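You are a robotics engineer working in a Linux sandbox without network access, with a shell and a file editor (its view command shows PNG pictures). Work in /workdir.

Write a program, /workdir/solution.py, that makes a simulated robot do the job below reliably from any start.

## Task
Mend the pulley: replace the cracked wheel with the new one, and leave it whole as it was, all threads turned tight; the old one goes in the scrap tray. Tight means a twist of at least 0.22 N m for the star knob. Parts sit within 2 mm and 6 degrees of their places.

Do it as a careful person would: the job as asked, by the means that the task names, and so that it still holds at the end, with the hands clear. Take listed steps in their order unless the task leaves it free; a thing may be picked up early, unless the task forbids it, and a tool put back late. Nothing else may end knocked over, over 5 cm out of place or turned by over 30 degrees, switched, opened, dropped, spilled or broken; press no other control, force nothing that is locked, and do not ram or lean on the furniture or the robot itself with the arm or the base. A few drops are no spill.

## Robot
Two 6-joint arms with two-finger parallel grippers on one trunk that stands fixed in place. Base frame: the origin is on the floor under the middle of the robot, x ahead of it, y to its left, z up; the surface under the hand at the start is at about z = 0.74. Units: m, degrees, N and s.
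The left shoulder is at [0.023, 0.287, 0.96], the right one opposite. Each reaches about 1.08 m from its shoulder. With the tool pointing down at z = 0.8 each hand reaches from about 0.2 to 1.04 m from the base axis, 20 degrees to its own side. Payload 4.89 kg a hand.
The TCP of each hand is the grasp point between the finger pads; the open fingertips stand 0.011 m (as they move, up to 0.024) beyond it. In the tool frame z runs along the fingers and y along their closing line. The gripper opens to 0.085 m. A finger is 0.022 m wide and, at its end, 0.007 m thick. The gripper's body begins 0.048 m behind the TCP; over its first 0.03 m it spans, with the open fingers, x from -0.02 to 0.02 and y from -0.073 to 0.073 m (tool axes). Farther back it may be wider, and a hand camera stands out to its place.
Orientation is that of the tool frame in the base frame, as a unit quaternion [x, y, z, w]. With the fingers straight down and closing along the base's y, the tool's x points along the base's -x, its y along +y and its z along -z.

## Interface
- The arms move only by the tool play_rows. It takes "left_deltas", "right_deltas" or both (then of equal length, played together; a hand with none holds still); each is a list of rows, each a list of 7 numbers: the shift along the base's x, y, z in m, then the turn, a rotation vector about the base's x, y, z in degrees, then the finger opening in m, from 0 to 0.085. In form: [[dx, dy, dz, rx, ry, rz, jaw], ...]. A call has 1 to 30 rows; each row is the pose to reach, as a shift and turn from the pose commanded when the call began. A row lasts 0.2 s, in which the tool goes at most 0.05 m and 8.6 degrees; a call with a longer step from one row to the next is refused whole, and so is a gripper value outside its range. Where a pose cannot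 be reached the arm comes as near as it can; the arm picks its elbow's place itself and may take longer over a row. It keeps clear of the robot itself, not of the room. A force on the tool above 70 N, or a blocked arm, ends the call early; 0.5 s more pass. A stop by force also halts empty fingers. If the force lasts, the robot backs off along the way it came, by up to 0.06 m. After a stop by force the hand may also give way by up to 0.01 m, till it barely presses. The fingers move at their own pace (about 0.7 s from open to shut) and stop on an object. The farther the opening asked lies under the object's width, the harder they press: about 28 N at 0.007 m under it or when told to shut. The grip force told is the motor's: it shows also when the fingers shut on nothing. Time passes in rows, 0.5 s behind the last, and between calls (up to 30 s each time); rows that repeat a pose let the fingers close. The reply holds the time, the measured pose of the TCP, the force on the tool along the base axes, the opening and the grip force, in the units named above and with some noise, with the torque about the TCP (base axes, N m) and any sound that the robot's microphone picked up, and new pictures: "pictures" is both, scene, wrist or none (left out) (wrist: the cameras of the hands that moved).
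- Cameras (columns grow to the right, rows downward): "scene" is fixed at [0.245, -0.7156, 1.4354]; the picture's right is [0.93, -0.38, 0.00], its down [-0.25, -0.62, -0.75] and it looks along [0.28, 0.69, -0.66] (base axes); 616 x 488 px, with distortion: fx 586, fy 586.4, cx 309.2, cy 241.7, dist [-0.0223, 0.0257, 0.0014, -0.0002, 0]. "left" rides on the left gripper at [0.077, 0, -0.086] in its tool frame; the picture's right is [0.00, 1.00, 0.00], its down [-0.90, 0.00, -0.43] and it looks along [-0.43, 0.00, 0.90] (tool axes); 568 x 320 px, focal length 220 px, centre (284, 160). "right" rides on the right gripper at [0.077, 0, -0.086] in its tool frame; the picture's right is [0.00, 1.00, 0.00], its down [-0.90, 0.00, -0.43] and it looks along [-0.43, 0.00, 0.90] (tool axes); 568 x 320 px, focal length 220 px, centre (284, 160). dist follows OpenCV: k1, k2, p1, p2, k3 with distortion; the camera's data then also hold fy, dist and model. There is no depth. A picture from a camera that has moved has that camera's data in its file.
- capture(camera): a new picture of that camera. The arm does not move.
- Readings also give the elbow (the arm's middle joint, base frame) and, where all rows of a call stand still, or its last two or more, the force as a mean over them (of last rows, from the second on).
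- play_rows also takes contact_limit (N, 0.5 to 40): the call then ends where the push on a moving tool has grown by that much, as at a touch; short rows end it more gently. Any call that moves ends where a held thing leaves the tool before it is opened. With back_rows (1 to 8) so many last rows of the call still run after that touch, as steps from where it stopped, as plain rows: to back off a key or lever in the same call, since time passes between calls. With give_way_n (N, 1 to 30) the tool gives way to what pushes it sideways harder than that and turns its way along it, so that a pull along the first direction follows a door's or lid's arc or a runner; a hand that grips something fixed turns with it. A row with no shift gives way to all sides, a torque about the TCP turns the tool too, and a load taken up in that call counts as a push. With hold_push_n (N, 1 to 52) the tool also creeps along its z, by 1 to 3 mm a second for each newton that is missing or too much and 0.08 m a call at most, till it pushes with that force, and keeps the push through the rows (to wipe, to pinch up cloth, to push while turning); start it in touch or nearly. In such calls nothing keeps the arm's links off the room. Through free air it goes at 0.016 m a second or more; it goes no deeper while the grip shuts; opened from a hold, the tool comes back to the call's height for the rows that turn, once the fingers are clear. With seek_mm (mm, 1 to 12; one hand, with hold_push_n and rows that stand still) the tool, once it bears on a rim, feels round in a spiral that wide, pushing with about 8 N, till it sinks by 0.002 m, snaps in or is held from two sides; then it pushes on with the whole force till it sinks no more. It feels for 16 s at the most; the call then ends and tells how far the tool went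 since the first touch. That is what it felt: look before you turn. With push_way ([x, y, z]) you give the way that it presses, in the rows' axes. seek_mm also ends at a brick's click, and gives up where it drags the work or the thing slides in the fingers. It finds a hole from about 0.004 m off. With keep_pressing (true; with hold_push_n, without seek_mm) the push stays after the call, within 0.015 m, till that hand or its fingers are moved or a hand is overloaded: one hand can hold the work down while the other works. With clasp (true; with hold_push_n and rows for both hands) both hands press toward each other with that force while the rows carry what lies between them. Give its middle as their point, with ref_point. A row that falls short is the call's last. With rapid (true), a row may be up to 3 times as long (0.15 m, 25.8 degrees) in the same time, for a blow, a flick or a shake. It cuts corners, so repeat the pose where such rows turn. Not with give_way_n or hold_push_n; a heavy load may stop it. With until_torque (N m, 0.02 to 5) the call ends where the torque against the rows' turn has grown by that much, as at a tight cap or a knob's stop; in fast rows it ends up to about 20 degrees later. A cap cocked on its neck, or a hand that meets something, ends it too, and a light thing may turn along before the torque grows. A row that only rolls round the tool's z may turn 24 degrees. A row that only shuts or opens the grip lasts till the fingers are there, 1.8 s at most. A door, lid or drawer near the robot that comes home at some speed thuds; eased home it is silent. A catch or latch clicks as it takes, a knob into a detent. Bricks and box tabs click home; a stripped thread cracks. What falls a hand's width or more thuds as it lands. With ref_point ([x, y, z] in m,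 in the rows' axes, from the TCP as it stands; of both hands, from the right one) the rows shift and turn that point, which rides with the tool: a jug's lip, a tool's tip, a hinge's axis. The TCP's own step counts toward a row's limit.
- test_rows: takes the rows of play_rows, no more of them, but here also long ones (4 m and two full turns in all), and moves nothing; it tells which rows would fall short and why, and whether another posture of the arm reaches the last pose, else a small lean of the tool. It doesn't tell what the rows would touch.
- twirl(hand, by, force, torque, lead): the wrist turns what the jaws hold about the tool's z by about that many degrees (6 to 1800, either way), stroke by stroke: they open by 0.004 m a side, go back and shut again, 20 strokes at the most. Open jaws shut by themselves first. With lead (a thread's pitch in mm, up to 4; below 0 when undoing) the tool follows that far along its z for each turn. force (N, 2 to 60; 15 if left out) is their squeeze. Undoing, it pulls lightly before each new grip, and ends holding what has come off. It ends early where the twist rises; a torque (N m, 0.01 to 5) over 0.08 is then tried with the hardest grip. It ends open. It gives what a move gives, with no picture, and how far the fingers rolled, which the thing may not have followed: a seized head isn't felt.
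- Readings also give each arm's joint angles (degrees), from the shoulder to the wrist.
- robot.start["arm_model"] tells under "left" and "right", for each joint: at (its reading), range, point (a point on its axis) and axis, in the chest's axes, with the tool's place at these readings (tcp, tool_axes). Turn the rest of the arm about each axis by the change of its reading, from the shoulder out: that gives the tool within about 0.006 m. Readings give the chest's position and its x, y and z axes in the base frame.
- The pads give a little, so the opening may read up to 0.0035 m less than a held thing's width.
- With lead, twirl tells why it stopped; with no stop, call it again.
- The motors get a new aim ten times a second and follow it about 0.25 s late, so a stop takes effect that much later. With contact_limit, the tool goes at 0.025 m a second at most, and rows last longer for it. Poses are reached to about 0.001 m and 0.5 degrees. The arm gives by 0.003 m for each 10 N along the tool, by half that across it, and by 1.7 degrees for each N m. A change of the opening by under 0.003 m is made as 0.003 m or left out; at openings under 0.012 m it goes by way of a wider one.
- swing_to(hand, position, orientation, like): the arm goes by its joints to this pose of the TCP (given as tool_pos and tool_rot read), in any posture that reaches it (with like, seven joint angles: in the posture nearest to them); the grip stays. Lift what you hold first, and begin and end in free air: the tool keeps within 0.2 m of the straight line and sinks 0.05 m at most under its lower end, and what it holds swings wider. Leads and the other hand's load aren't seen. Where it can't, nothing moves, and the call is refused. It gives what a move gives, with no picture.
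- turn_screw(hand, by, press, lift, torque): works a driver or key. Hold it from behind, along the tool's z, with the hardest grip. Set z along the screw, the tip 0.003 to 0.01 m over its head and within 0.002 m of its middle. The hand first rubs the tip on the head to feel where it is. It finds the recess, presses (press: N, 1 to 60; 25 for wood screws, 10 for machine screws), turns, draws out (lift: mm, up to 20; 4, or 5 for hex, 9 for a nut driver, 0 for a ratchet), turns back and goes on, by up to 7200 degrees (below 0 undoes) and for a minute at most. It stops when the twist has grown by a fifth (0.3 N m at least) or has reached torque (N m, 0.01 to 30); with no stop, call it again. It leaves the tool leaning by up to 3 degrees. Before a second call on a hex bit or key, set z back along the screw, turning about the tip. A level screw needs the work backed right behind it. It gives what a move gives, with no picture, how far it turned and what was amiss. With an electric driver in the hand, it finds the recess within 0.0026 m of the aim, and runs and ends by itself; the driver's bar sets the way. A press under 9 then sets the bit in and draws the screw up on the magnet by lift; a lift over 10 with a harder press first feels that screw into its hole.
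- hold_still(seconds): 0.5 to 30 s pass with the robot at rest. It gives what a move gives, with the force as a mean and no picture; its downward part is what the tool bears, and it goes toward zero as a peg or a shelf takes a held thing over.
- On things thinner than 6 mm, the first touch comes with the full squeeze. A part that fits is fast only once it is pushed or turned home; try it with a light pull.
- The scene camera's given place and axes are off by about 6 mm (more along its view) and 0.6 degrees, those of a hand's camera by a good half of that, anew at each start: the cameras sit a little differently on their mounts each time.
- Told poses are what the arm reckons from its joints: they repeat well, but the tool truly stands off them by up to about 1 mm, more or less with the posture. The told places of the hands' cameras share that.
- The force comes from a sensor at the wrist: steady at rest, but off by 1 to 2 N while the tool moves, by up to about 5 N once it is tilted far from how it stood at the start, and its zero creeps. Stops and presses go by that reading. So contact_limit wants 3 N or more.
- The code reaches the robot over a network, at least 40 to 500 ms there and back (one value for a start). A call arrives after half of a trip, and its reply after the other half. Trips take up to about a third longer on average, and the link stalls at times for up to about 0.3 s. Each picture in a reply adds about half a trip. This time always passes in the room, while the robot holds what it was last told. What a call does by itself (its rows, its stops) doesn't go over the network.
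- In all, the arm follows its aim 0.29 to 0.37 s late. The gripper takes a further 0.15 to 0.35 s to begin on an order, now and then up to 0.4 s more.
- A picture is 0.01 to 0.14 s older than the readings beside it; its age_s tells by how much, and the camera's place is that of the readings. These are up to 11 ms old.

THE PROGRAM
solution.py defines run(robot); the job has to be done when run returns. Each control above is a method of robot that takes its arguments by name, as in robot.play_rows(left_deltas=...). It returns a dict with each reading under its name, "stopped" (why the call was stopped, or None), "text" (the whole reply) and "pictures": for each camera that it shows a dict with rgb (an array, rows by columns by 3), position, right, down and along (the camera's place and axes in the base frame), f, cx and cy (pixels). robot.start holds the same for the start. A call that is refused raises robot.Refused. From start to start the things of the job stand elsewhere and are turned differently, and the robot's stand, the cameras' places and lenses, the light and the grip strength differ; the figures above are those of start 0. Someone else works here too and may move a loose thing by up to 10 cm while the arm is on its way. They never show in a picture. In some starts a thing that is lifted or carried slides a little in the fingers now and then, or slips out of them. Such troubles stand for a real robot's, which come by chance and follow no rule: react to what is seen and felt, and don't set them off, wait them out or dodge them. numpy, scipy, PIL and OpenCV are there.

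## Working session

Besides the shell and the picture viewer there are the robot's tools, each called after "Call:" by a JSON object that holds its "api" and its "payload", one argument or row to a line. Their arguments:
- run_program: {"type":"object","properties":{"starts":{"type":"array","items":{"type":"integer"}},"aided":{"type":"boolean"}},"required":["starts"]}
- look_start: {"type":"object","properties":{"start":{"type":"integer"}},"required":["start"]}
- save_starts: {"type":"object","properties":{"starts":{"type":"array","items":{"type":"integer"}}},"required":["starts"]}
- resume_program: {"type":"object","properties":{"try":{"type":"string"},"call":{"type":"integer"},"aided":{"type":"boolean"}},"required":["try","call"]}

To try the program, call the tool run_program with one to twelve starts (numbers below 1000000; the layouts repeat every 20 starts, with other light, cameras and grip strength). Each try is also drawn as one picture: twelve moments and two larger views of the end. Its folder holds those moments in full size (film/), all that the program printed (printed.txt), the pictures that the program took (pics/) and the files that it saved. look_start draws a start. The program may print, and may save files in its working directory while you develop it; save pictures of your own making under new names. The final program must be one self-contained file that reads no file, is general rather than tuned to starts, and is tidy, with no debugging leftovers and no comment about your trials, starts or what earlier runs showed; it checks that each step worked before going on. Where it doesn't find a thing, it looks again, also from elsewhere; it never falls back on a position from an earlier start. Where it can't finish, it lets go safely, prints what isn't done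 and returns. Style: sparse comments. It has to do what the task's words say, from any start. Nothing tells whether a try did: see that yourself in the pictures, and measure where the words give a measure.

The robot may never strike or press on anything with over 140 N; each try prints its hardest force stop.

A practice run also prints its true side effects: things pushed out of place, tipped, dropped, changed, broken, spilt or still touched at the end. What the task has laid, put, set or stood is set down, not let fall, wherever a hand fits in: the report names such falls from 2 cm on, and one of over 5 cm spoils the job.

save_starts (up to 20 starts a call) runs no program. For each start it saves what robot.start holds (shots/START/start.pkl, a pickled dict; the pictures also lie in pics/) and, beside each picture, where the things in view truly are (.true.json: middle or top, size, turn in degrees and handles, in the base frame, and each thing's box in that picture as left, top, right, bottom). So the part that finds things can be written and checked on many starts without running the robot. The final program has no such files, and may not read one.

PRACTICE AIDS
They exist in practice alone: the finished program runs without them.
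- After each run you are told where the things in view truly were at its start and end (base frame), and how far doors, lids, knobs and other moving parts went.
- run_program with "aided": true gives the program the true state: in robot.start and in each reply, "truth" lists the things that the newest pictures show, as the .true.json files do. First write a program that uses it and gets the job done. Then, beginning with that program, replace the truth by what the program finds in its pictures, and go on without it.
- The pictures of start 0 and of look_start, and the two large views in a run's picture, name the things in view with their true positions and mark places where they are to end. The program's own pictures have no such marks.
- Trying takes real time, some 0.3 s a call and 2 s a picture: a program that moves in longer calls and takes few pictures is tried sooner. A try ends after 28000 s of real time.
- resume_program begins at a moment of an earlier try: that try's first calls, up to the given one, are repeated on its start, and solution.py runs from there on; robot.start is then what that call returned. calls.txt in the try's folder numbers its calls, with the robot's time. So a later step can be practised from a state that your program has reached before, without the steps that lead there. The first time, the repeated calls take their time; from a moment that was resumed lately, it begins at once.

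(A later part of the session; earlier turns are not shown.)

View /workdir/v/scenes0.png

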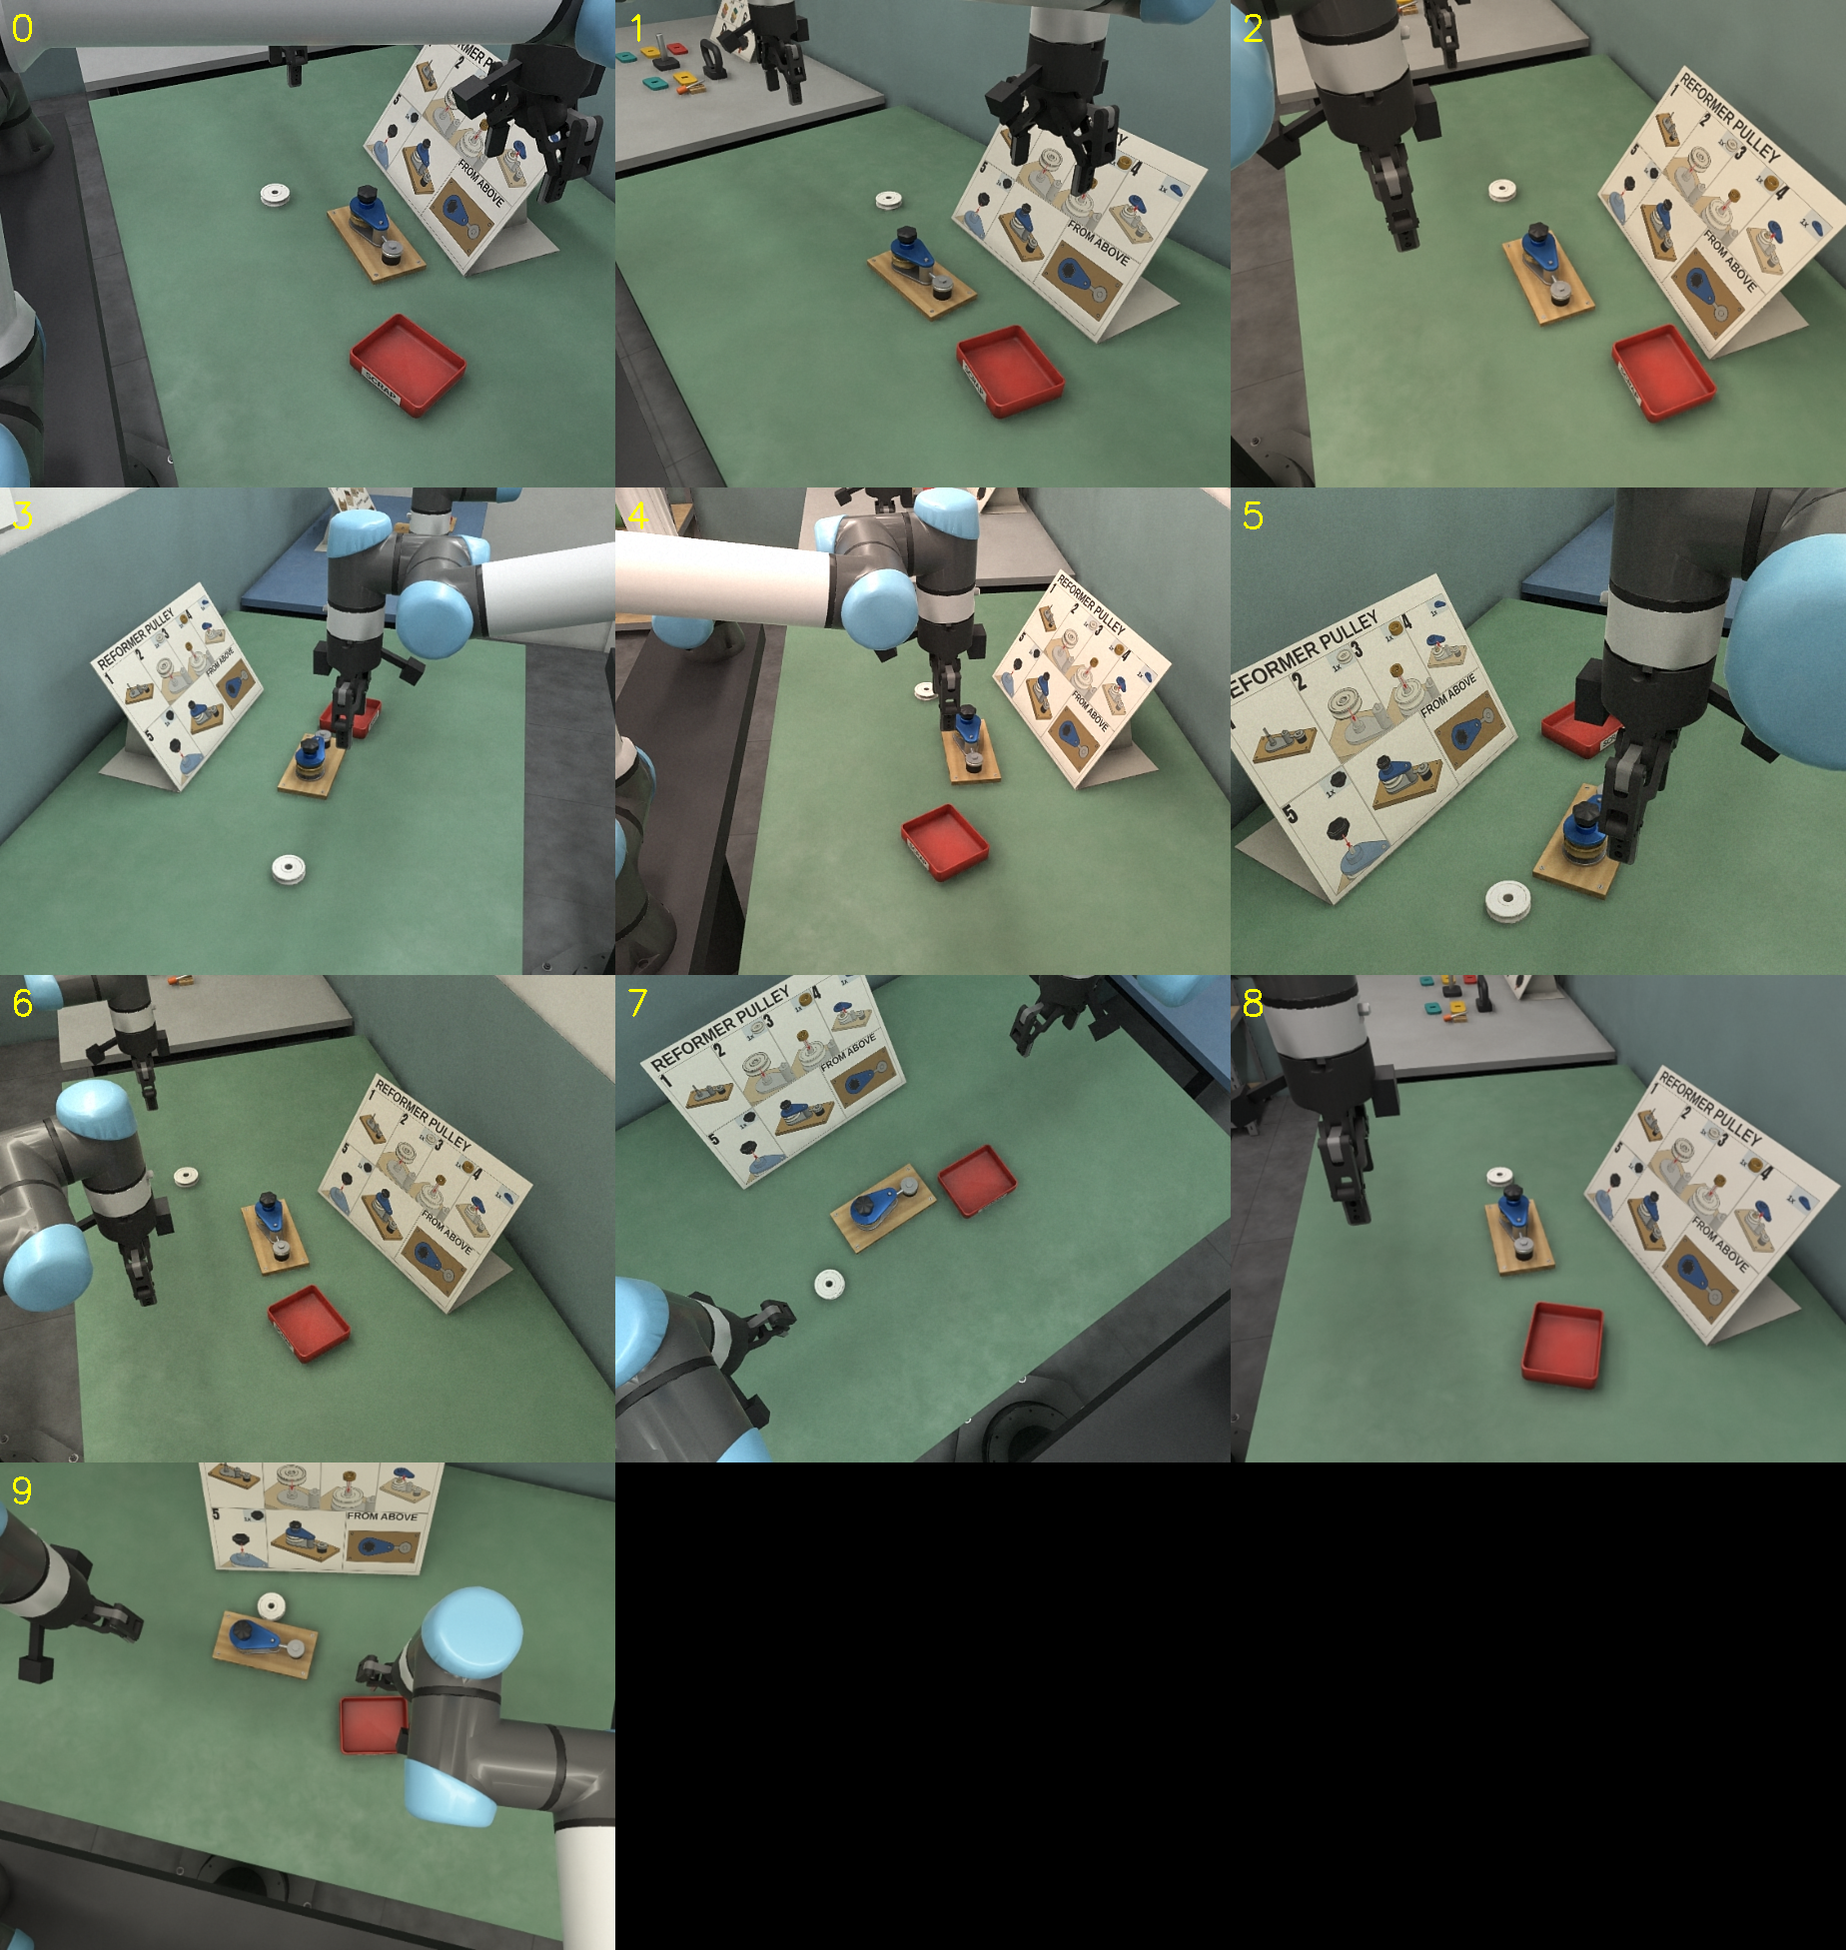

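View /workdir/v/scenes1.png

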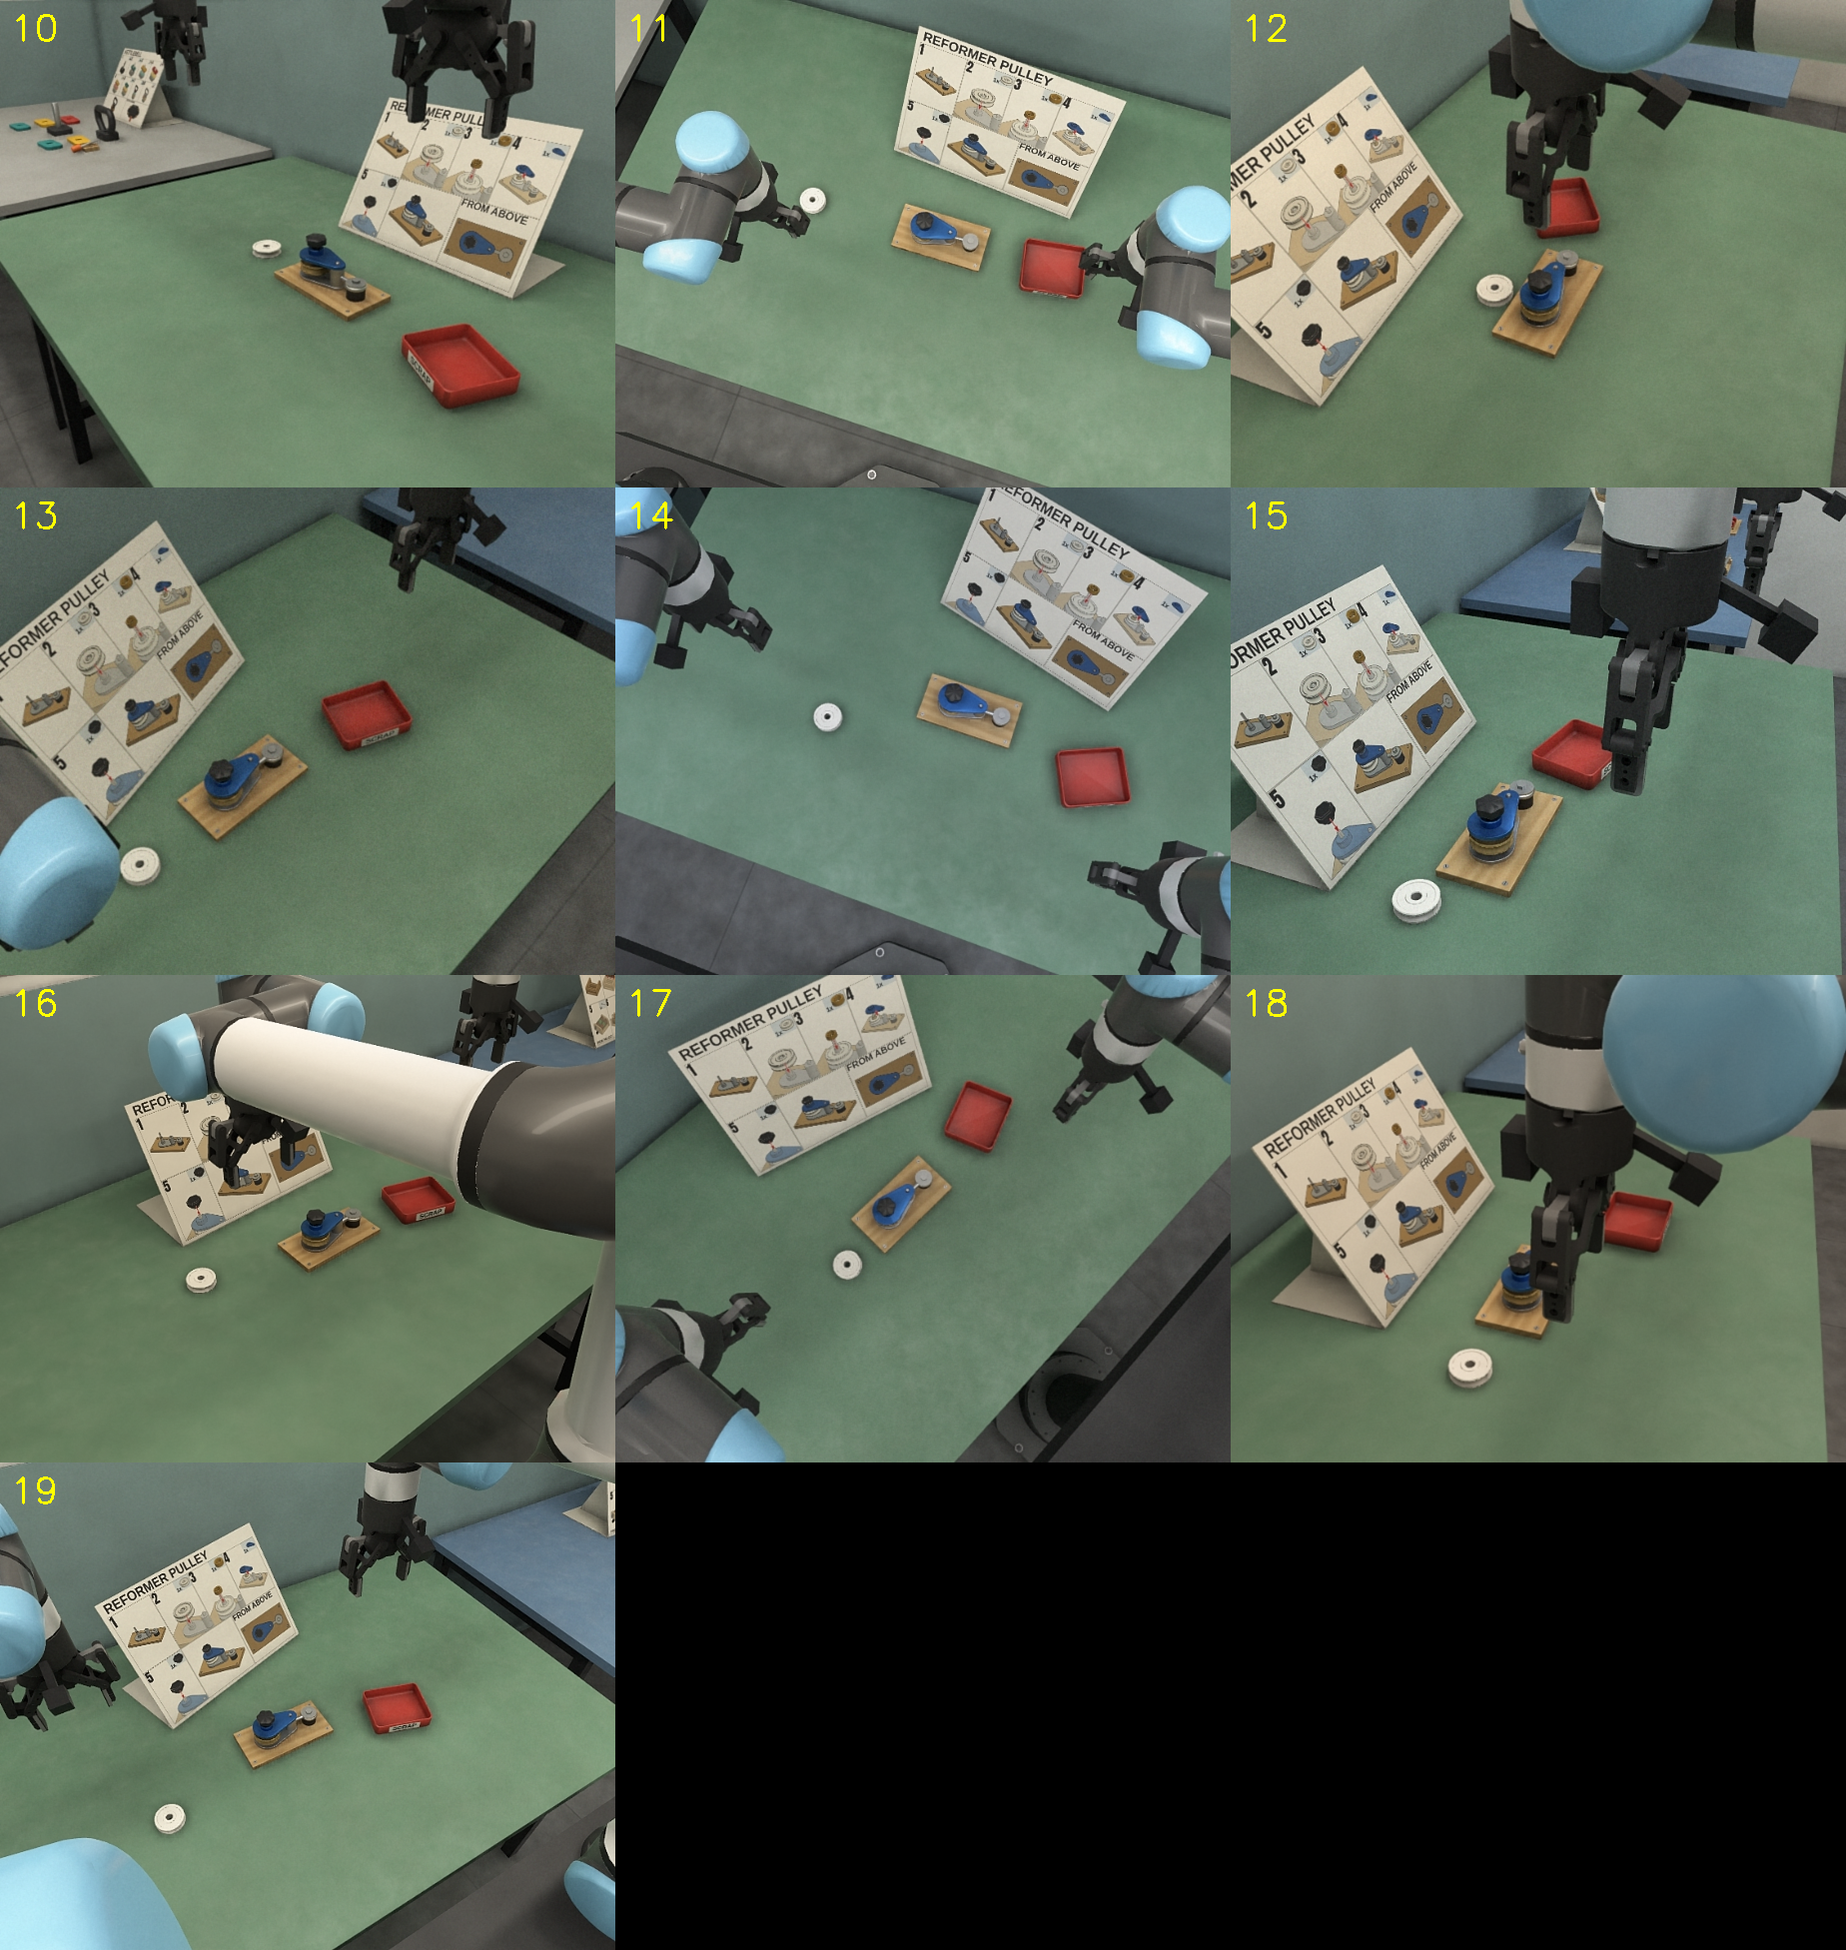

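```bash
cd /workdir; python3 -c "
import pickle,json,glob
for i in range(20):
    T={}
    for f in glob.glob(f'shots/{i}/pics/*.true.json'):
        for t in json.load(open(f))['things']: T[t['name']]=t
    s=pickle.load(open(f'shots/{i}/start.pkl','rb'))
    print(i,'L',s['left_tool_pos'],'R',s['right_tool_pos'],'cam',s['pictures']['scene']['position'], s['chest position'])
    for n,t in sorted(T.items()):
        if n!='scrap': print('    ',n,t.get('centre'),t['size'],t['yaw'],t.get('foot_top_z'))
" | cut -c1-150
```

```text
0 L [0.5405, 0.1487, 1.0087] R [0.6399, -0.3167, 1.0812] cam [ 0.245  -0.7156  1.4354] [-0.0, 0.0, 0.96]
     cracked wheel [0.636, 0.01, 0.774] [0.056, 0.056, 0.016] -90.0 [0.766, 0.782]
     leaflet [0.837, 0.041, 0.873] [0.42, 0.193, 0.265] -92.0 [0.74, 1.005]
     new wheel [0.515, 0.157, 0.748] [0.056, 0.056, 0.016] 61.0 [0.74, 0.756]
     pulley cover [0.636, -0.011, 0.798] [0.099, 0.059, 0.016] -90.0 [0.79, 0.807]
     scrap tray [0.556, -0.292, 0.755] [0.13, 0.11, 0.03] -69.0 [0.74, 0.77]
     star knob [0.636, 0.01, 0.817] [0.036, 0.036, 0.021] -90.0 [0.806, 0.827]
1 L [0.5554, 0.2695, 1.0194] R [0.6298, -0.2849, 1.0669] cam [ 0.1601 -0.6599  1.3625] [-0.0, -0.0001, 0.96]
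     cracked wheel [0.636, 0.01, 0.774] [0.056, 0.056, 0.016] -90.0 [0.766, 0.782]
     leaflet [0.88, -0.122, 0.873] [0.42, 0.193, 0.265] -97.0 [0.74, 1.005]
     new wheel [0.743, 0.23, 0.748] [0.056, 0.056, 0.016] -33.0 [0.74, 0.756]
     pulley cover [0.636, -0.011, 0.798] [0.099, 0.059, 0.016] -90.0 [0.79, 0.807]
     scrap tray [0.605, -0.282, 0.755] [0.13, 0.11, 0.03] -104.0 [0.74, 0.77]
     star knob [0.636, 0.01, 0.817] [0.036, 0.036, 0.021] -90.0 [0.806, 0.827]
2 L [0.6701, 0.2508, 1.0268] R [0.5094, -0.2337, 1.1113] cam [ 0.4957 -0.6589  1.4753] [-0.0, -0.0001, 0.96]
     cracked wheel [0.736, -0.04, 0.774] [0.056, 0.056, 0.016] -90.0 [0.766, 0.782]
     new wheel [0.737, 0.168, 0.748] [0.056, 0.056, 0.016] -62.0 [0.74, 0.756]
     pulley cover [0.736, -0.061, 0.798] [0.099, 0.059, 0.016] -90.0 [0.79, 0.807]
     star knob [0.736, -0.04, 0.817] [0.036, 0.036, 0.021] -90.0 [0.806, 0.827]
3 L [0.6606, 0.3279, 1.032] R [0.6213, -0.14, 1.0325] cam [0.4974 1.0851 1.5382] [0.0, 0.0002, 0.9599]
     cracked wheel [0.786, 0.11, 0.774] [0.056, 0.056, 0.016] -90.0 [0.766, 0.782]
     new wheel [0.749, 0.369, 0.748] [0.056, 0.056, 0.016] -141.0 [0.74, 0.756]
     pulley cover [0.786, 0.089, 0.798] [0.099, 0.059, 0.016] -90.0 [0.79, 0.807]
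     scrap tray [0.754, -0.118, 0.755] [0.13, 0.11, 0.03] -97.0 [0.74, 0.77]
     star knob [0.786, 0.11, 0.817] [0.036, 0.036, 0.021] -90.0 [0.806, 0.827]
4 L [0.4903, 0.2725, 1.1041] R [0.543, -0.2492, 1.069] cam [ 0.4458 -0.973   1.5989] [0.0, -0.0001, 0.9599]
     cracked wheel [0.636, 0.06, 0.774] [0.056, 0.056, 0.016] -90.0 [0.766, 0.782]
     new wheel [0.57, 0.244, 0.748] [0.056, 0.056, 0.016] 86.0 [0.74, 0.756]
     pulley cover [0.636, 0.039, 0.798] [0.099, 0.059, 0.016] -90.0 [0.79, 0.807]
     scrap tray [0.552, -0.232, 0.755] [0.13, 0.11, 0.03] -64.0 [0.74, 0.77]
     star knob [0.636, 0.06, 0.817] [0.036, 0.036, 0.021] -90.0 [0.806, 0.827]
5 L [0.6801, 0.2585, 1.0309] R [0.6527, -0.329, 1.0324] cam [0.6041 0.6357 1.3712] [-0.0001, -0.0002, 0.96]
     cracked wheel [0.786, 0.06, 0.774] [0.056, 0.056, 0.016] -90.0 [0.766, 0.782]
     new wheel [0.844, 0.174, 0.748] [0.056, 0.056, 0.016] 17.0 [0.74, 0.756]
     pulley cover [0.786, 0.039, 0.798] [0.099, 0.059, 0.016] -90.0 [0.79, 0.807]
     scrap tray [0.88, -0.219, 0.755] [0.13, 0.11, 0.03] -110.0 [0.74, 0.77]
     star knob [0.786, 0.06, 0.817] [0.036, 0.036, 0.021] -90.0 [0.806, 0.827]
6 L [0.5927, 0.3222, 1.0217] R [0.5326, -0.1753, 1.0665] cam [ 0.5911 -0.772   1.758 ] [0.0001, 0.0001, 0.9599]
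     cracked wheel [0.786, 0.16, 0.774] [0.056, 0.056, 0.016] -90.0 [0.766, 0.782]
     new wheel [0.637, 0.357, 0.748] [0.056, 0.056, 0.016] 135.0 [0.74, 0.756]
     pulley cover [0.786, 0.139, 0.798] [0.099, 0.059, 0.016] -90.0 [0.79, 0.807]
     scrap tray [0.79, -0.119, 0.755] [0.13, 0.11, 0.03] -74.0 [0.74, 0.77]
     star knob [0.786, 0.16, 0.817] [0.036, 0.036, 0.021] -90.0 [0.806, 0.827]
7 L [0.5228, 0.3011, 1.0631] R [0.6802, -0.3067, 1.0455] cam [0.3778 0.1444 1.6707] [0.0, 0.0, 0.96]
     cracked wheel [0.686, 0.06, 0.774] [0.056, 0.056, 0.016] -90.0 [0.766, 0.782]
     new wheel [0.614, 0.194, 0.748] [0.056, 0.056, 0.016] -78.0 [0.74, 0.756]
     pulley cover [0.686, 0.039, 0.798] [0.099, 0.059, 0.016] -90.0 [0.79, 0.807]
     scrap tray [0.621, -0.165, 0.755] [0.13, 0.11, 0.03] -92.0 [0.74, 0.77]
     star knob [0.686, 0.06, 0.817] [0.036, 0.036, 0.021] -90.0 [0.806, 0.827]
8 L [0.5108, 0.2296, 1.0842] R [0.5777, -0.2595, 1.0921] cam [ 0.6606 -0.7246  1.4057] [0.0, -0.0001, 0.9599]
     cracked wheel [0.786, 0.06, 0.774] [0.056, 0.056, 0.016] -90.0 [0.766, 0.782]
     new wheel [0.782, 0.215, 0.748] [0.056, 0.056, 0.016] 16.0 [0.74, 0.756]
     pulley cover [0.786, 0.039, 0.798] [0.099, 0.059, 0.016] -90.0 [0.79, 0.807]
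     scrap tray [0.808, -0.248, 0.755] [0.13, 0.11, 0.03] -112.0 [0.74, 0.77]
     star knob [0.786, 0.06, 0.817] [0.036, 0.036, 0.021] -90.0 [0.806, 0.827]
9 L [0.5276, 0.1895, 1.093] R [0.5493, -0.2276, 1.0409] cam [ 0.4031 -0.1247  1.7256] [0.0, 0.0, 0.9598]
     cracked wheel [0.636, 0.06, 0.774] [0.056, 0.056, 0.016] -90.0 [0.766, 0.782]
     new wheel [0.716, 0.03, 0.748] [0.056, 0.056, 0.016] -153.0 [0.74, 0.756]
     pulley cover [0.636, 0.039, 0.798] [0.099, 0.059, 0.016] -90.0 [0.79, 0.807]
     scrap tray [0.527, -0.223, 0.755] [0.13, 0.11, 0.03] -76.0 [0.74, 0.77]
     star knob [0.636, 0.06, 0.817] [0.036, 0.036, 0.021] -90.0 [0.806, 0.827]
10 L [0.6565, 0.2985, 1.0728] R [0.6411, -0.3167, 1.0944] cam [ 0.1818 -0.6495  1.2052] [0.0, 0.0, 0.9599]
     cracked wheel [0.736, 0.01, 0.774] [0.056, 0.056, 0.016] -90.0 [0.766, 0.782]
     new wheel [0.737, 0.163, 0.748] [0.056, 0.056, 0.016] -108.0 [0.74, 0.756]
     pulley cover [0.736, -0.011, 0.798] [0.099, 0.059, 0.016] -90.0 [0.79, 0.807]
     scrap tray [0.715, -0.31, 0.755] [0.13, 0.11, 0.03] -113.0 [0.74, 0.77]
     star knob [0.736, 0.01, 0.817] [0.036, 0.036, 0.021] -90.0 [0.806, 0.827]
11 L [0.5639, 0.3134, 1.1065] R [0.6365, -0.2357, 1.1111] cam [ 0.3254 -0.0168  2.0467] [-0.0, -0.0001, 0.9599]
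     cracked wheel [0.736, 0.11, 0.774] [0.056, 0.056, 0.016] -90.0 [0.766, 0.782]
     new wheel [0.733, 0.366, 0.748] [0.056, 0.056, 0.016] 111.0 [0.74, 0.756]
     pulley cover [0.736, 0.089, 0.798] [0.099, 0.059, 0.016] -90.0 [0.79, 0.807]
     scrap tray [0.737, -0.173, 0.755] [0.13, 0.11, 0.03] -82.0 [0.74, 0.77]
     star knob [0.736, 0.11, 0.817] [0.036, 0.036, 0.021] -90.0 [0.806, 0.827]
12 L [0.547, 0.2599, 1.1172] R [0.6024, -0.2502, 1.0473] cam [0.3844 0.6504 1.4309] [-0.0001, -0.0001, 0.9602]
     cracked wheel [0.636, 0.11, 0.774] [0.056, 0.056, 0.016] -90.0 [0.766, 0.782]
     new wheel [0.721, 0.093, 0.748] [0.056, 0.056, 0.016] -165.0 [0.74, 0.756]
     pulley cover [0.636, 0.089, 0.798] [0.099, 0.059, 0.016] -90.0 [0.79, 0.807]
     scrap tray [0.705, -0.131, 0.755] [0.13, 0.11, 0.03] -55.0 [0.74, 0.77]
     star knob [0.636, 0.11, 0.817] [0.036, 0.036, 0.021] -90.0 [0.806, 0.827]
13 L [0.5943, 0.3013, 1.0137] R [0.6532, -0.3289, 1.0539] cam [0.2401 0.3097 1.5795] [0.0, 0.0, 0.96]
     cracked wheel [0.736, 0.01, 0.774] [0.056, 0.056, 0.016] -90.0 [0.766, 0.782]
     new wheel [0.731, 0.177, 0.748] [0.056, 0.056, 0.016] 137.0 [0.74, 0.756]
     pulley cover [0.736, -0.011, 0.798] [0.099, 0.059, 0.016] -90.0 [0.79, 0.807]
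     scrap tray [0.694, -0.275, 0.755] [0.13, 0.11, 0.03] -112.0 [0.74, 0.77]
     star knob [0.736, 0.01, 0.817] [0.036, 0.036, 0.021] -90.0 [0.806, 0.827]
14 L [0.6715, 0.4218, 1.0958] R [0.5224, -0.2034, 1.0876] cam [0.4598 0.0525 1.7797] [0.0, -0.0, 0.9602]
     cracked wheel [0.786, 0.11, 0.774] [0.056, 0.056, 0.016] -90.0 [0.766, 0.782]
     new wheel [0.678, 0.338, 0.748] [0.056, 0.056, 0.016] -140.0 [0.74, 0.756]
     pulley cover [0.786, 0.089, 0.798] [0.099, 0.059, 0.016] -90.0 [0.79, 0.807]
     scrap tray [0.732, -0.196, 0.755] [0.13, 0.11, 0.03] -67.0 [0.74, 0.77]
     star knob [0.786, 0.11, 0.817] [0.036, 0.036, 0.021] -90.0 [0.806, 0.827]
15 L [0.5782, 0.3231, 1.0597] R [0.5366, -0.1617, 1.04] cam [0.5087 0.7188 1.3066] [0.0, 0.0, 0.9598]
     cracked wheel [0.786, 0.16, 0.774] [0.056, 0.056, 0.016] -90.0 [0.766, 0.782]
     new wheel [0.833, 0.269, 0.748] [0.056, 0.056, 0.016] -74.0 [0.74, 0.756]
     pulley cover [0.786, 0.139, 0.798] [0.099, 0.059, 0.016] -90.0 [0.79, 0.807]
     scrap tray [0.745, -0.088, 0.755] [0.13, 0.11, 0.03] -103.0 [0.74, 0.77]
     star knob [0.786, 0.16, 0.817] [0.036, 0.036, 0.021] -90.0 [0.806, 0.827]
16 L [0.5993, 0.3249, 1.0946] R [0.6113, -0.173, 1.1052] cam [-0.0201  0.7462  1.5892] [0.0, 0.0001, 0.9599]
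     cracked wheel [0.736, 0.11, 0.774] [0.056, 0.056, 0.016] -90.0 [0.766, 0.782]
     new wheel [0.795, 0.345, 0.748] [0.056, 0.056, 0.016] -98.0 [0.74, 0.756]
     pulley cover [0.736, 0.089, 0.798] [0.099, 0.059, 0.016] -90.0 [0.79, 0.807]
     scrap tray [0.703, -0.157, 0.755] [0.13, 0.11, 0.03] -107.0 [0.74, 0.77]
     star knob [0.736, 0.11, 0.817] [0.036, 0.036, 0.021] -90.0 [0.806, 0.827]
17 L [0.6279, 0.3518, 1.113] R [0.5448, -0.2418, 1.0493] cam [0.4726 0.1714 1.7232] [0.0002, -0.0001, 0.9599]
     cracked wheel [0.686, 0.06, 0.774] [0.056, 0.056, 0.016] -90.0 [0.766, 0.782]
     new wheel [0.672, 0.188, 0.748] [0.056, 0.056, 0.016] 70.0 [0.74, 0.756]
     pulley cover [0.686, 0.039, 0.798] [0.099, 0.059, 0.016] -90.0 [0.79, 0.807]
     scrap tray [0.705, -0.226, 0.755] [0.13, 0.11, 0.03] -69.0 [0.74, 0.77]
     star knob [0.686, 0.06, 0.817] [0.036, 0.036, 0.021] -90.0 [0.806, 0.827]
18 L [0.6312, 0.2478, 1.0539] R [0.6082, -0.2499, 1.0371] cam [0.5317 0.6383 1.3569] [0.0001, 0.0, 0.9599]
     cracked wheel [0.786, -0.04, 0.774] [0.056, 0.056, 0.016] -90.0 [0.766, 0.782]
     new wheel [0.804, 0.105, 0.748] [0.056, 0.056, 0.016] 67.0 [0.74, 0.756]
     pulley cover [0.786, -0.061, 0.798] [0.099, 0.059, 0.016] -90.0 [0.79, 0.807]
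     scrap tray [0.669, -0.299, 0.755] [0.13, 0.11, 0.03] -92.0 [0.74, 0.77]
     star knob [0.786, -0.04, 0.817] [0.036, 0.036, 0.021] -90.0 [0.806, 0.827]
19 L [0.6079, 0.2595, 1.0553] R [0.5768, -0.2426, 1.1161] cam [0.055  0.1897 1.5779] [-0.0001, 0.0, 0.9601]
     cracked wheel [0.636, -0.04, 0.774] [0.056, 0.056, 0.016] -90.0 [0.766, 0.782]
     new wheel [0.563, 0.205, 0.748] [0.056, 0.056, 0.016] 136.0 [0.74, 0.756]
     pulley cover [0.636, -0.061, 0.798] [0.099, 0.059, 0.016] -90.0 [0.79, 0.807]
     scrap tray [0.564, -0.328, 0.755] [0.13, 0.11, 0.03] -108.0 [0.74, 0.77]
     star knob [0.636, -0.04, 0.817] [0.036, 0.036, 0.021] -90.0 [0.806, 0.827]
```

```bash
cd /workdir; python3 -c "
import pickle,numpy as np,cv2
def g(i,c='scene'):
    return pickle.load(open(f'shots/{i}/start.pkl','rb'))['pictures'][c]['rgb'][:,:,::-1].copy()
im=g(5)
src=np.float32([[-12,188],[206,86],[287,252],[104,417]])
dst=np.float32([[0,0],[1260,0],[1260,900],[0,900]])
a=cv2.warpPerspective(im,cv2.getPerspectiveTransform(src,dst),(1260,900),flags=cv2.INTER_CUBIC)
cv2.imwrite('v/leaf.png',a)
b=cv2.resize(g(15)[270:440,150:350],None,fx=4,fy=4,interpolation=cv2.INTER_CUBIC)
c=cv2.resize(g(10)[190:360,230:430],None,fx=4,fy=4,interpolation=cv2.INTER_CUBIC)
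cv2.imwrite('v/a.png',np.hstack([b,c]))
"
```

```text
(no output)
```

View /workdir/v/leaf.png

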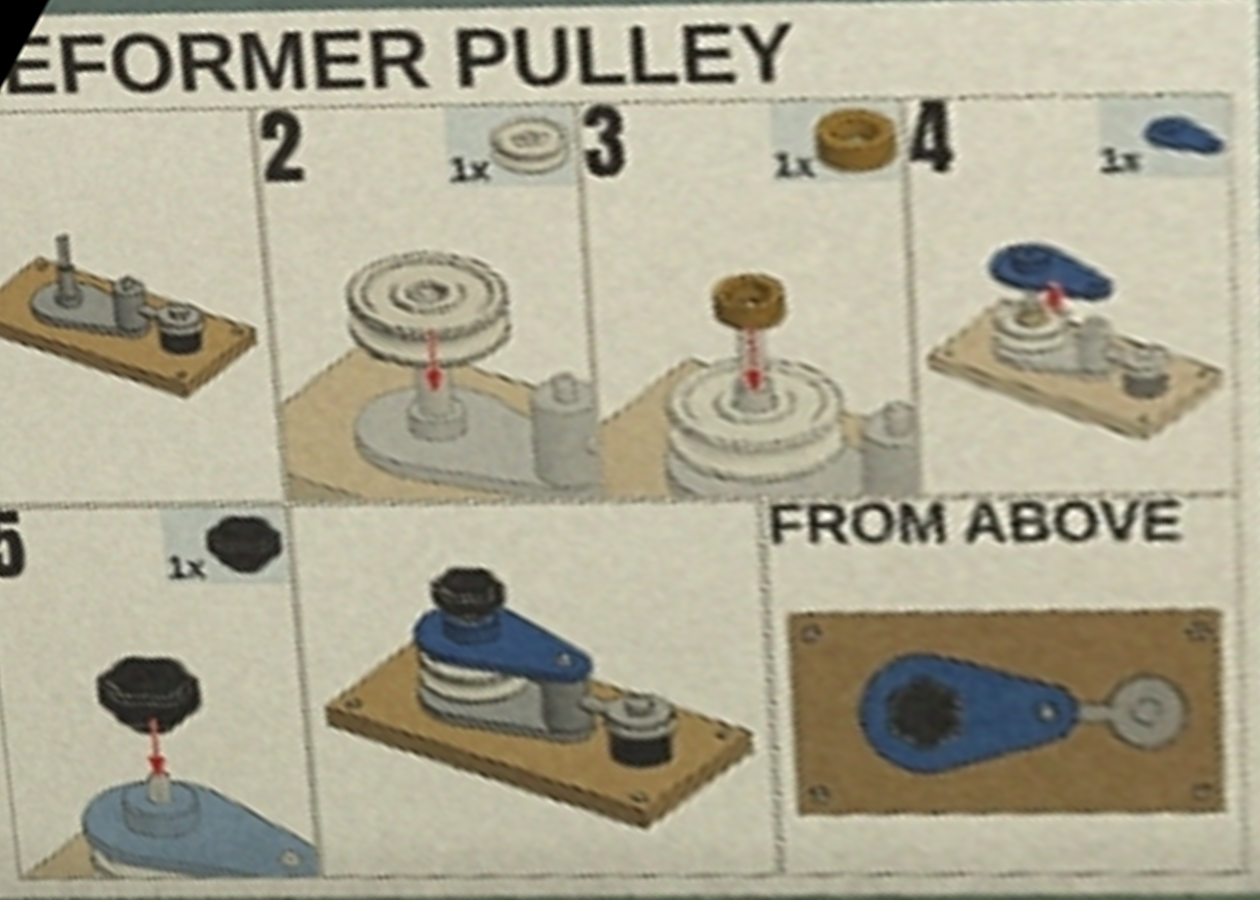

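View /workdir/v/a.png

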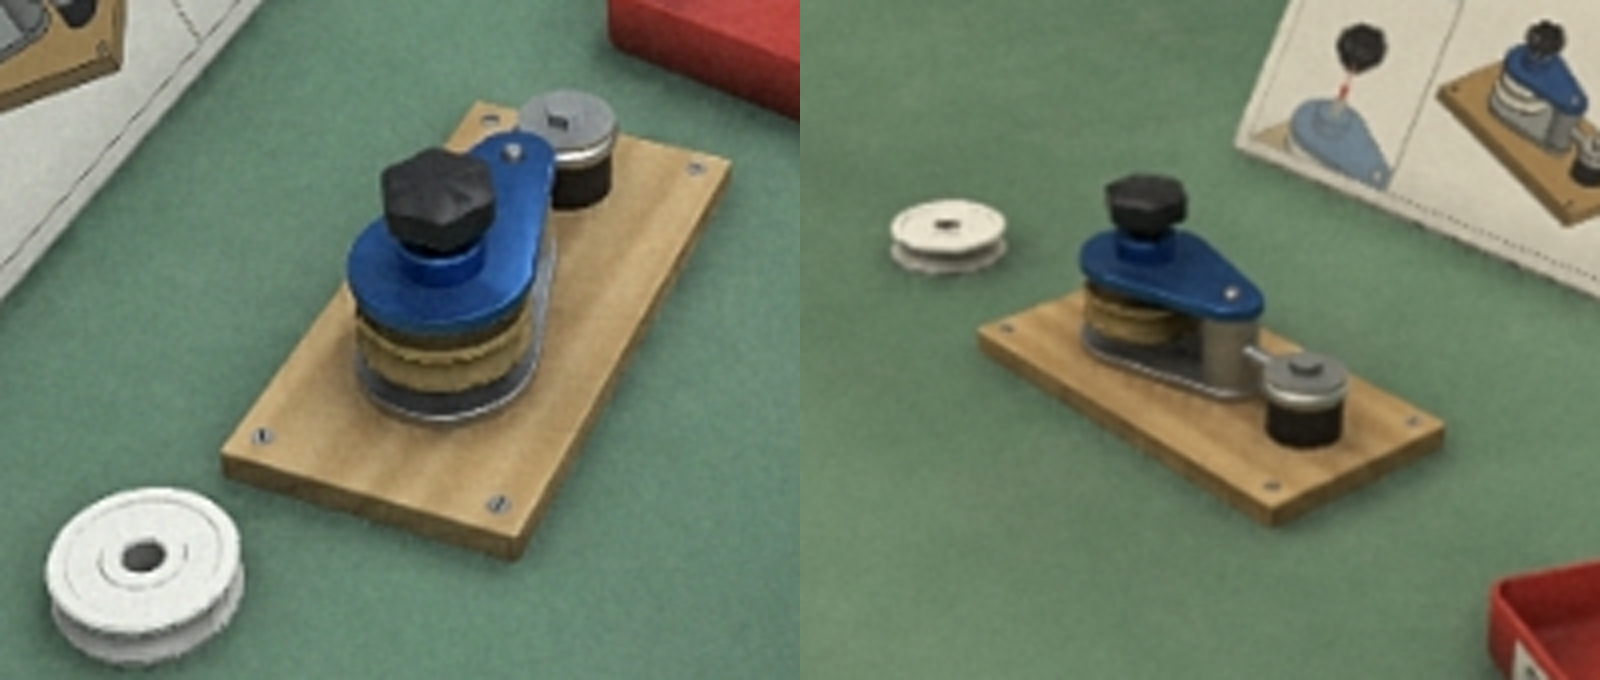

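```bash
cd /workdir; cat > base.txt <<'EOF'
import numpy as np, pickle, time
from scipy.spatial.transform import Rotation as Rot
DOWN = Rot.from_quat([0,1,0,0])
def ori(yaw=0, pitch=0):
    return Rot.from_euler('z',yaw,degrees=True)*Rot.from_euler('y',pitch,degrees=True)*DOWN
class Arm:
    def __init__(s, robot, side):
        s.r=robot; s.side=side; s.last=robot.start; s.jaw=min(0.085,robot.start[side+'_opening']); s.log=[]
    def pos(s): return np.array(s.last[s.side+'_tool_pos'])
    def rot(s): return Rot.from_quat(s.last[s.side+'_tool_rot'])
    def show(s,tag):
        l=s.last; k=s.side
        print(tag,'t',l['time'],'p',l[k+'_tool_pos'],'e',np.round((s.rot()*DOWN.inv()).as_rotvec(degrees=True),2),'F',l[k+'_contact_force'],'T',l[k+'_wrist_torque'],'o',l[k+'_opening'],'g',l[k+'_grasp_force'],'stop',l['stopped'])
    def go(s,p=None,R=None,jaw=None,step=0.04,hold=0,**kw):
        d=np.zeros(3) if p is None else np.array(p)-s.pos()
        rv=np.zeros(3) if R is None else (R*s.rot().inv()).as_rotvec(degrees=True)
        if jaw is not None: s.jaw=jaw
        n=int(max(1,np.ceil(np.linalg.norm(d)/step),np.ceil(np.linalg.norm(rv)/8)))
        rows=[[*(d*i/n),*(rv*i/n),s.jaw] for i in range(1,n+1)]
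        rows+=[rows[-1]]*hold
        s.last=s.r.play_rows(**{s.side+'_deltas':[[float(x) for x in r] for r in rows]},**kw)
        s.show('go'); return s.last
    def snap(s,name):
        r=s.r.capture(camera=s.side)
        s.log.append((name,r))
        return r
    def save(s,f='log.pkl'):
        pickle.dump(s.log,open(f,'wb'))
EOF
cat base.txt > solution.py; cat >> solution.py <<'EOF'
def run(robot):
    a=Arm(robot,'left')
    T={t['name']:t for t in robot.start['truth']} if isinstance(robot.start['truth'],list) else robot.start['truth']
    print(robot.start['truth'])
    c=np.array([0.636,0.01,0.0])
    a.go(c+[0,0,0.92],ori()); r=a.snap('a'); print(r.keys()); print(r['text'])
    a.go(c+[0,0,0.86],ori()); a.snap('b')
    a.go(c+[0.04,0,0.85],ori()); a.snap('c')
    a.go(c+[-0.04,0,0.85],ori()); a.snap('d')
    a.go(c+[0,0,0.86],ori(90)); a.snap('e')
    a.go(c+[0,0,0.86],ori(0)); 
    a.go(c+[0,0,0.86],ori(-90)); a.snap('f')
    a.go(c+[0,0,0.86],ori(0),jaw=0.055)
    a.go(c+[0,0,0.825],ori(0),contact_limit=5); a.snap('g')
    a.last=robot.twirl(hand='left',by=-1800,force=15,lead=-1.25); print(a.last['text']); a.snap('h')
    a.save()
EOF
```

```text
(no output)
```

Call:
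{"api": "run_program", "payload": {
  "starts": [0],
  "aided": true
}}

```text
start 0: the program ran to its end; ended at 92 s after 18 calls; force stops 0; side effects: none; picture: runs/002_start0/film.png
truly, at the start (base frame, m): new wheel middle [0.515, 0.157, 0.748], turned 61.0 degrees; pulley cover middle [0.636, -0.011, 0.798], turned -90.0 degrees; star knob middle [0.636, 0.01, 0.817], turned -90.0 degrees; cracked wheel middle [0.636, 0.01, 0.774], turned -90.0 degrees; scrap top [0.556, -0.292, 0.744], turned -69.0 degrees; scrap tray middle [0.556, -0.292, 0.755], turned -69.0 degrees; leaflet middle [0.837, 0.041, 0.873], turned -92.0 degrees
truly, at the end (base frame, m): new wheel middle [0.515, 0.157, 0.748], turned 61.0 degrees; pulley cover middle [0.636, -0.011, 0.799], turned -90.0 degrees; star knob middle [0.636, 0.01, 0.82], turned 40.0 degrees; cracked wheel middle [0.636, 0.01, 0.774], turned -90.0 degrees; scrap top [0.556, -0.292, 0.744], turned -69.0 degrees; leaflet middle [0.837, 0.041, 0.873], turned -92.0 degrees; scrap tray middle [0.556, -0.292, 0.755], turned -69.0 degrees
acked wheel', 'centre': [0.636, 0.01, 0.774], 'size': [0.056, 0.056, 0.016], 'yaw': -90.0, 'tilt': 0, 'foot_top_z': [0.766, 0.782]}, {'name': 'scrap', 'top': [0.556, -0.292, 0.744], 'size': [0.124, 0.104], 'yaw': -69.0}, {'name': 'scrap tray', 'centre': [0.556, -0.292, 0.755], 'size': [0.13, 0.11, 0.03], 'yaw': -69.0, 'tilt': 0, 'foot_top_z': [0.74, 0.77]}, {'name': 'leaflet', 'centre': [0.837, 0.041, 0.873], 'size': [0.42, 0.193, 0.265], 'yaw': -92.0, 'tilt': 0, 'foot_top_z': [0.74, 1.005]}]
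go t 1.8 p [0.6358, 0.0094, 0.9202] e [0.11 0.11 0.  ] F [0.0, 0.1, 0.3] T [-0.03, -0.01, -0.01] o 0.0851 g 0.0 stop None
dict_keys(['stopped', 'text', 'taken', 'truth', 'pictures'])
taken
go t 3.1 p [0.6364, 0.0103, 0.8603] e [0. 0. 0.] F [-0.3, 0.0, 0.1] T [0.02, -0.05, -0.02] o 0.0851 g 0.0 stop None
go t 4.5 p [0.6758, 0.0101, 0.8491] e [0.   0.11 0.  ] F [-0.1, 0.4, 0.2] T [-0.05, -0.01, -0.02] o 0.0851 g 0.0 stop None
go t 5.8 p [0.5961, 0.0103, 0.8507] e [-0.11 -0.34  0.  ] F [-0.2, -0.6, 0.0] T [0.11, -0.03, -0.01] o 0.0851 g 0.1 stop None
go t 9.2 p [0.6362, 0.01, 0.8601] e [ 0.25 -0.13 90.  ] F [-0.2, -0.2, 0.3] T [0.03, -0.04, -0.02] o 0.0851 g 0.0 stop None
go t 12.6 p [0.6362, 0.0098, 0.8601] e [ 0.    0.11 -0.11] F [-0.3, -0.1, 0.3] T [0.02, -0.06, -0.02] o 0.0851 g 0.1 stop None
go t 15.8 p [0.6358, 0.0101, 0.8601] e [  0.     0.13 -90.16] F [0.1, -0.2, -0.1] T [0.04, 0.0, -0.01] o 0.0851 g 0.0 stop None
go t 19.2 p [0.6358, 0.01, 0.8599] e [0.   0.11 0.23] F [-0.3, 0.0, 0.2] T [0.0, -0.06, -0.02] o 0.0552 g 0.0 stop None
go t 21.4 p [0.6357, 0.0102, 0.8243] e [0.   0.11 0.11] F [-0.4, -0.3, 0.0] T [0.05, -0.06, 0.0] o 0.0552 g 0.1 stop None
time: 91.3
left_tool_pos: [0.6361, 0.0097, 0.8284]
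left_tool_rot: [0.908, -0.419, 0.0, -0.004]
left_contact_force: [-0.2, 0.1, -0.5]
left_mean force: [-0.37, 0.16, -0.3]
left_wrist_torque: [0.0, -0.03, -0.01]
left_opening: 0.0536
left_grasp_force: 0.1
left_joint angles: [24.7, 39.3, 0.0, 84.5, 123.7, 90.4, 155.1]
left_elbow: [0.302, 0.301, 1.289]
right_tool_pos: [0.6399, -0.3165, 1.0813]
right_tool_rot: [0.001, 1.0, 0.0, 0.0]
right_contact_force: [-0.3, 0.4, -0.2]
right_mean force: [-0.23, 0.35, -0.09]
right_wrist_torque: [-0.07, -0.04, -0.01]
right_opening: 0.0851
right_grasp_force: 0.0
right_joint angles: [-3.0, 11.6, 0.0, 86.2, 97.8, 90.0, -2.9]
right_elbow: [0.146, -0.4171, 1.3761]
chest position: [-0.0, 0.0, 0.96]
chest axes: [[1.0, 0.0, 0.0], [0.0, 1.0, 0.0], [0.0, 0.0, 1.0]]
fingers rolled: -850.0
strokes: 6
```

```bash
cd /workdir; ls -R runs/002_start0 | head -70; cat runs/002_start0/calls.txt | cut -c1-200
cat > mont.py <<'EOF'
import sys,cv2,numpy as np
def mont(files,out,cols=3,scale=1.0,crop=None):
    ims=[]
    for f in files:
        im=cv2.imread(f) if isinstance(f,str) else f
        if crop: im=im[crop[1]:crop[3],crop[0]:crop[2]]
        im=cv2.resize(im,None,fx=scale,fy=scale,interpolation=cv2.INTER_CUBIC)
        if isinstance(f,str): cv2.putText(im,f.split('/')[-1][:-4],(4,14),0,0.5,(0,255,255),1)
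        ims.append(im)
    h=max(i.shape[0] for i in ims); w=max(i.shape[1] for i in ims)
    ims=[cv2.copyMakeBorder(i,0,h-i.shape[0],0,w-i.shape[1],0) for i in ims]
    while len(ims)%cols: ims.append(ims[0]*0)
    cv2.imwrite(out,np.vstack([np.hstack(ims[j:j+cols]) for j in range(0,len(ims),cols)]))
if __name__=='__main__':
    crop=None if sys.argv[3]=='-' else [int(x) for x in sys.argv[3].split(',')]
    mont(sys.argv[4:],'v/m.png',int(sys.argv[1]),float(sys.argv[2]),crop)
EOF
python3 mont.py 3 1.7 120,20,450,320 runs/002_start0/pics/*left.png
```

```text
runs/002_start0:
calls.txt
film
film.png
log.pkl
pics
printed.txt
solution.py

runs/002_start0/film:
00_0s.png
01_0s.png
02_6s.png
03_6s.png
04_13s.png
05_13s.png
06_19s.png
07_19s.png
08_91s.png
09_91s.png
10_92s.png
11_92s.png

runs/002_start0/pics:
000_left.json
000_left.png
000_right.json
000_right.png
000_scene.json
000_scene.png
002_left.json
002_left.png
004_left.json
004_left.png
006_left.json
006_left.png
009_left.json
009_left.png
011_left.json
011_left.png
015_left.json
015_left.png
019_left.json
019_left.png
022_left.json
022_left.png
1 1.8 s play_rows
2 1.9 s capture
3 3.1 s play_rows
4 3.2 s capture
5 4.5 s play_rows
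6 4.6 s capture
7 5.8 s play_rows
8 6.0 s capture
9 9.2 s play_rows
10 9.4 s capture
11 12.6 s play_rows
12 15.8 s play_rows
13 15.9 s capture
14 19.2 s play_rows
15 21.4 s play_rows
16 21.5 s capture
17 91.3 s twirl
18 91.4 s capture
```

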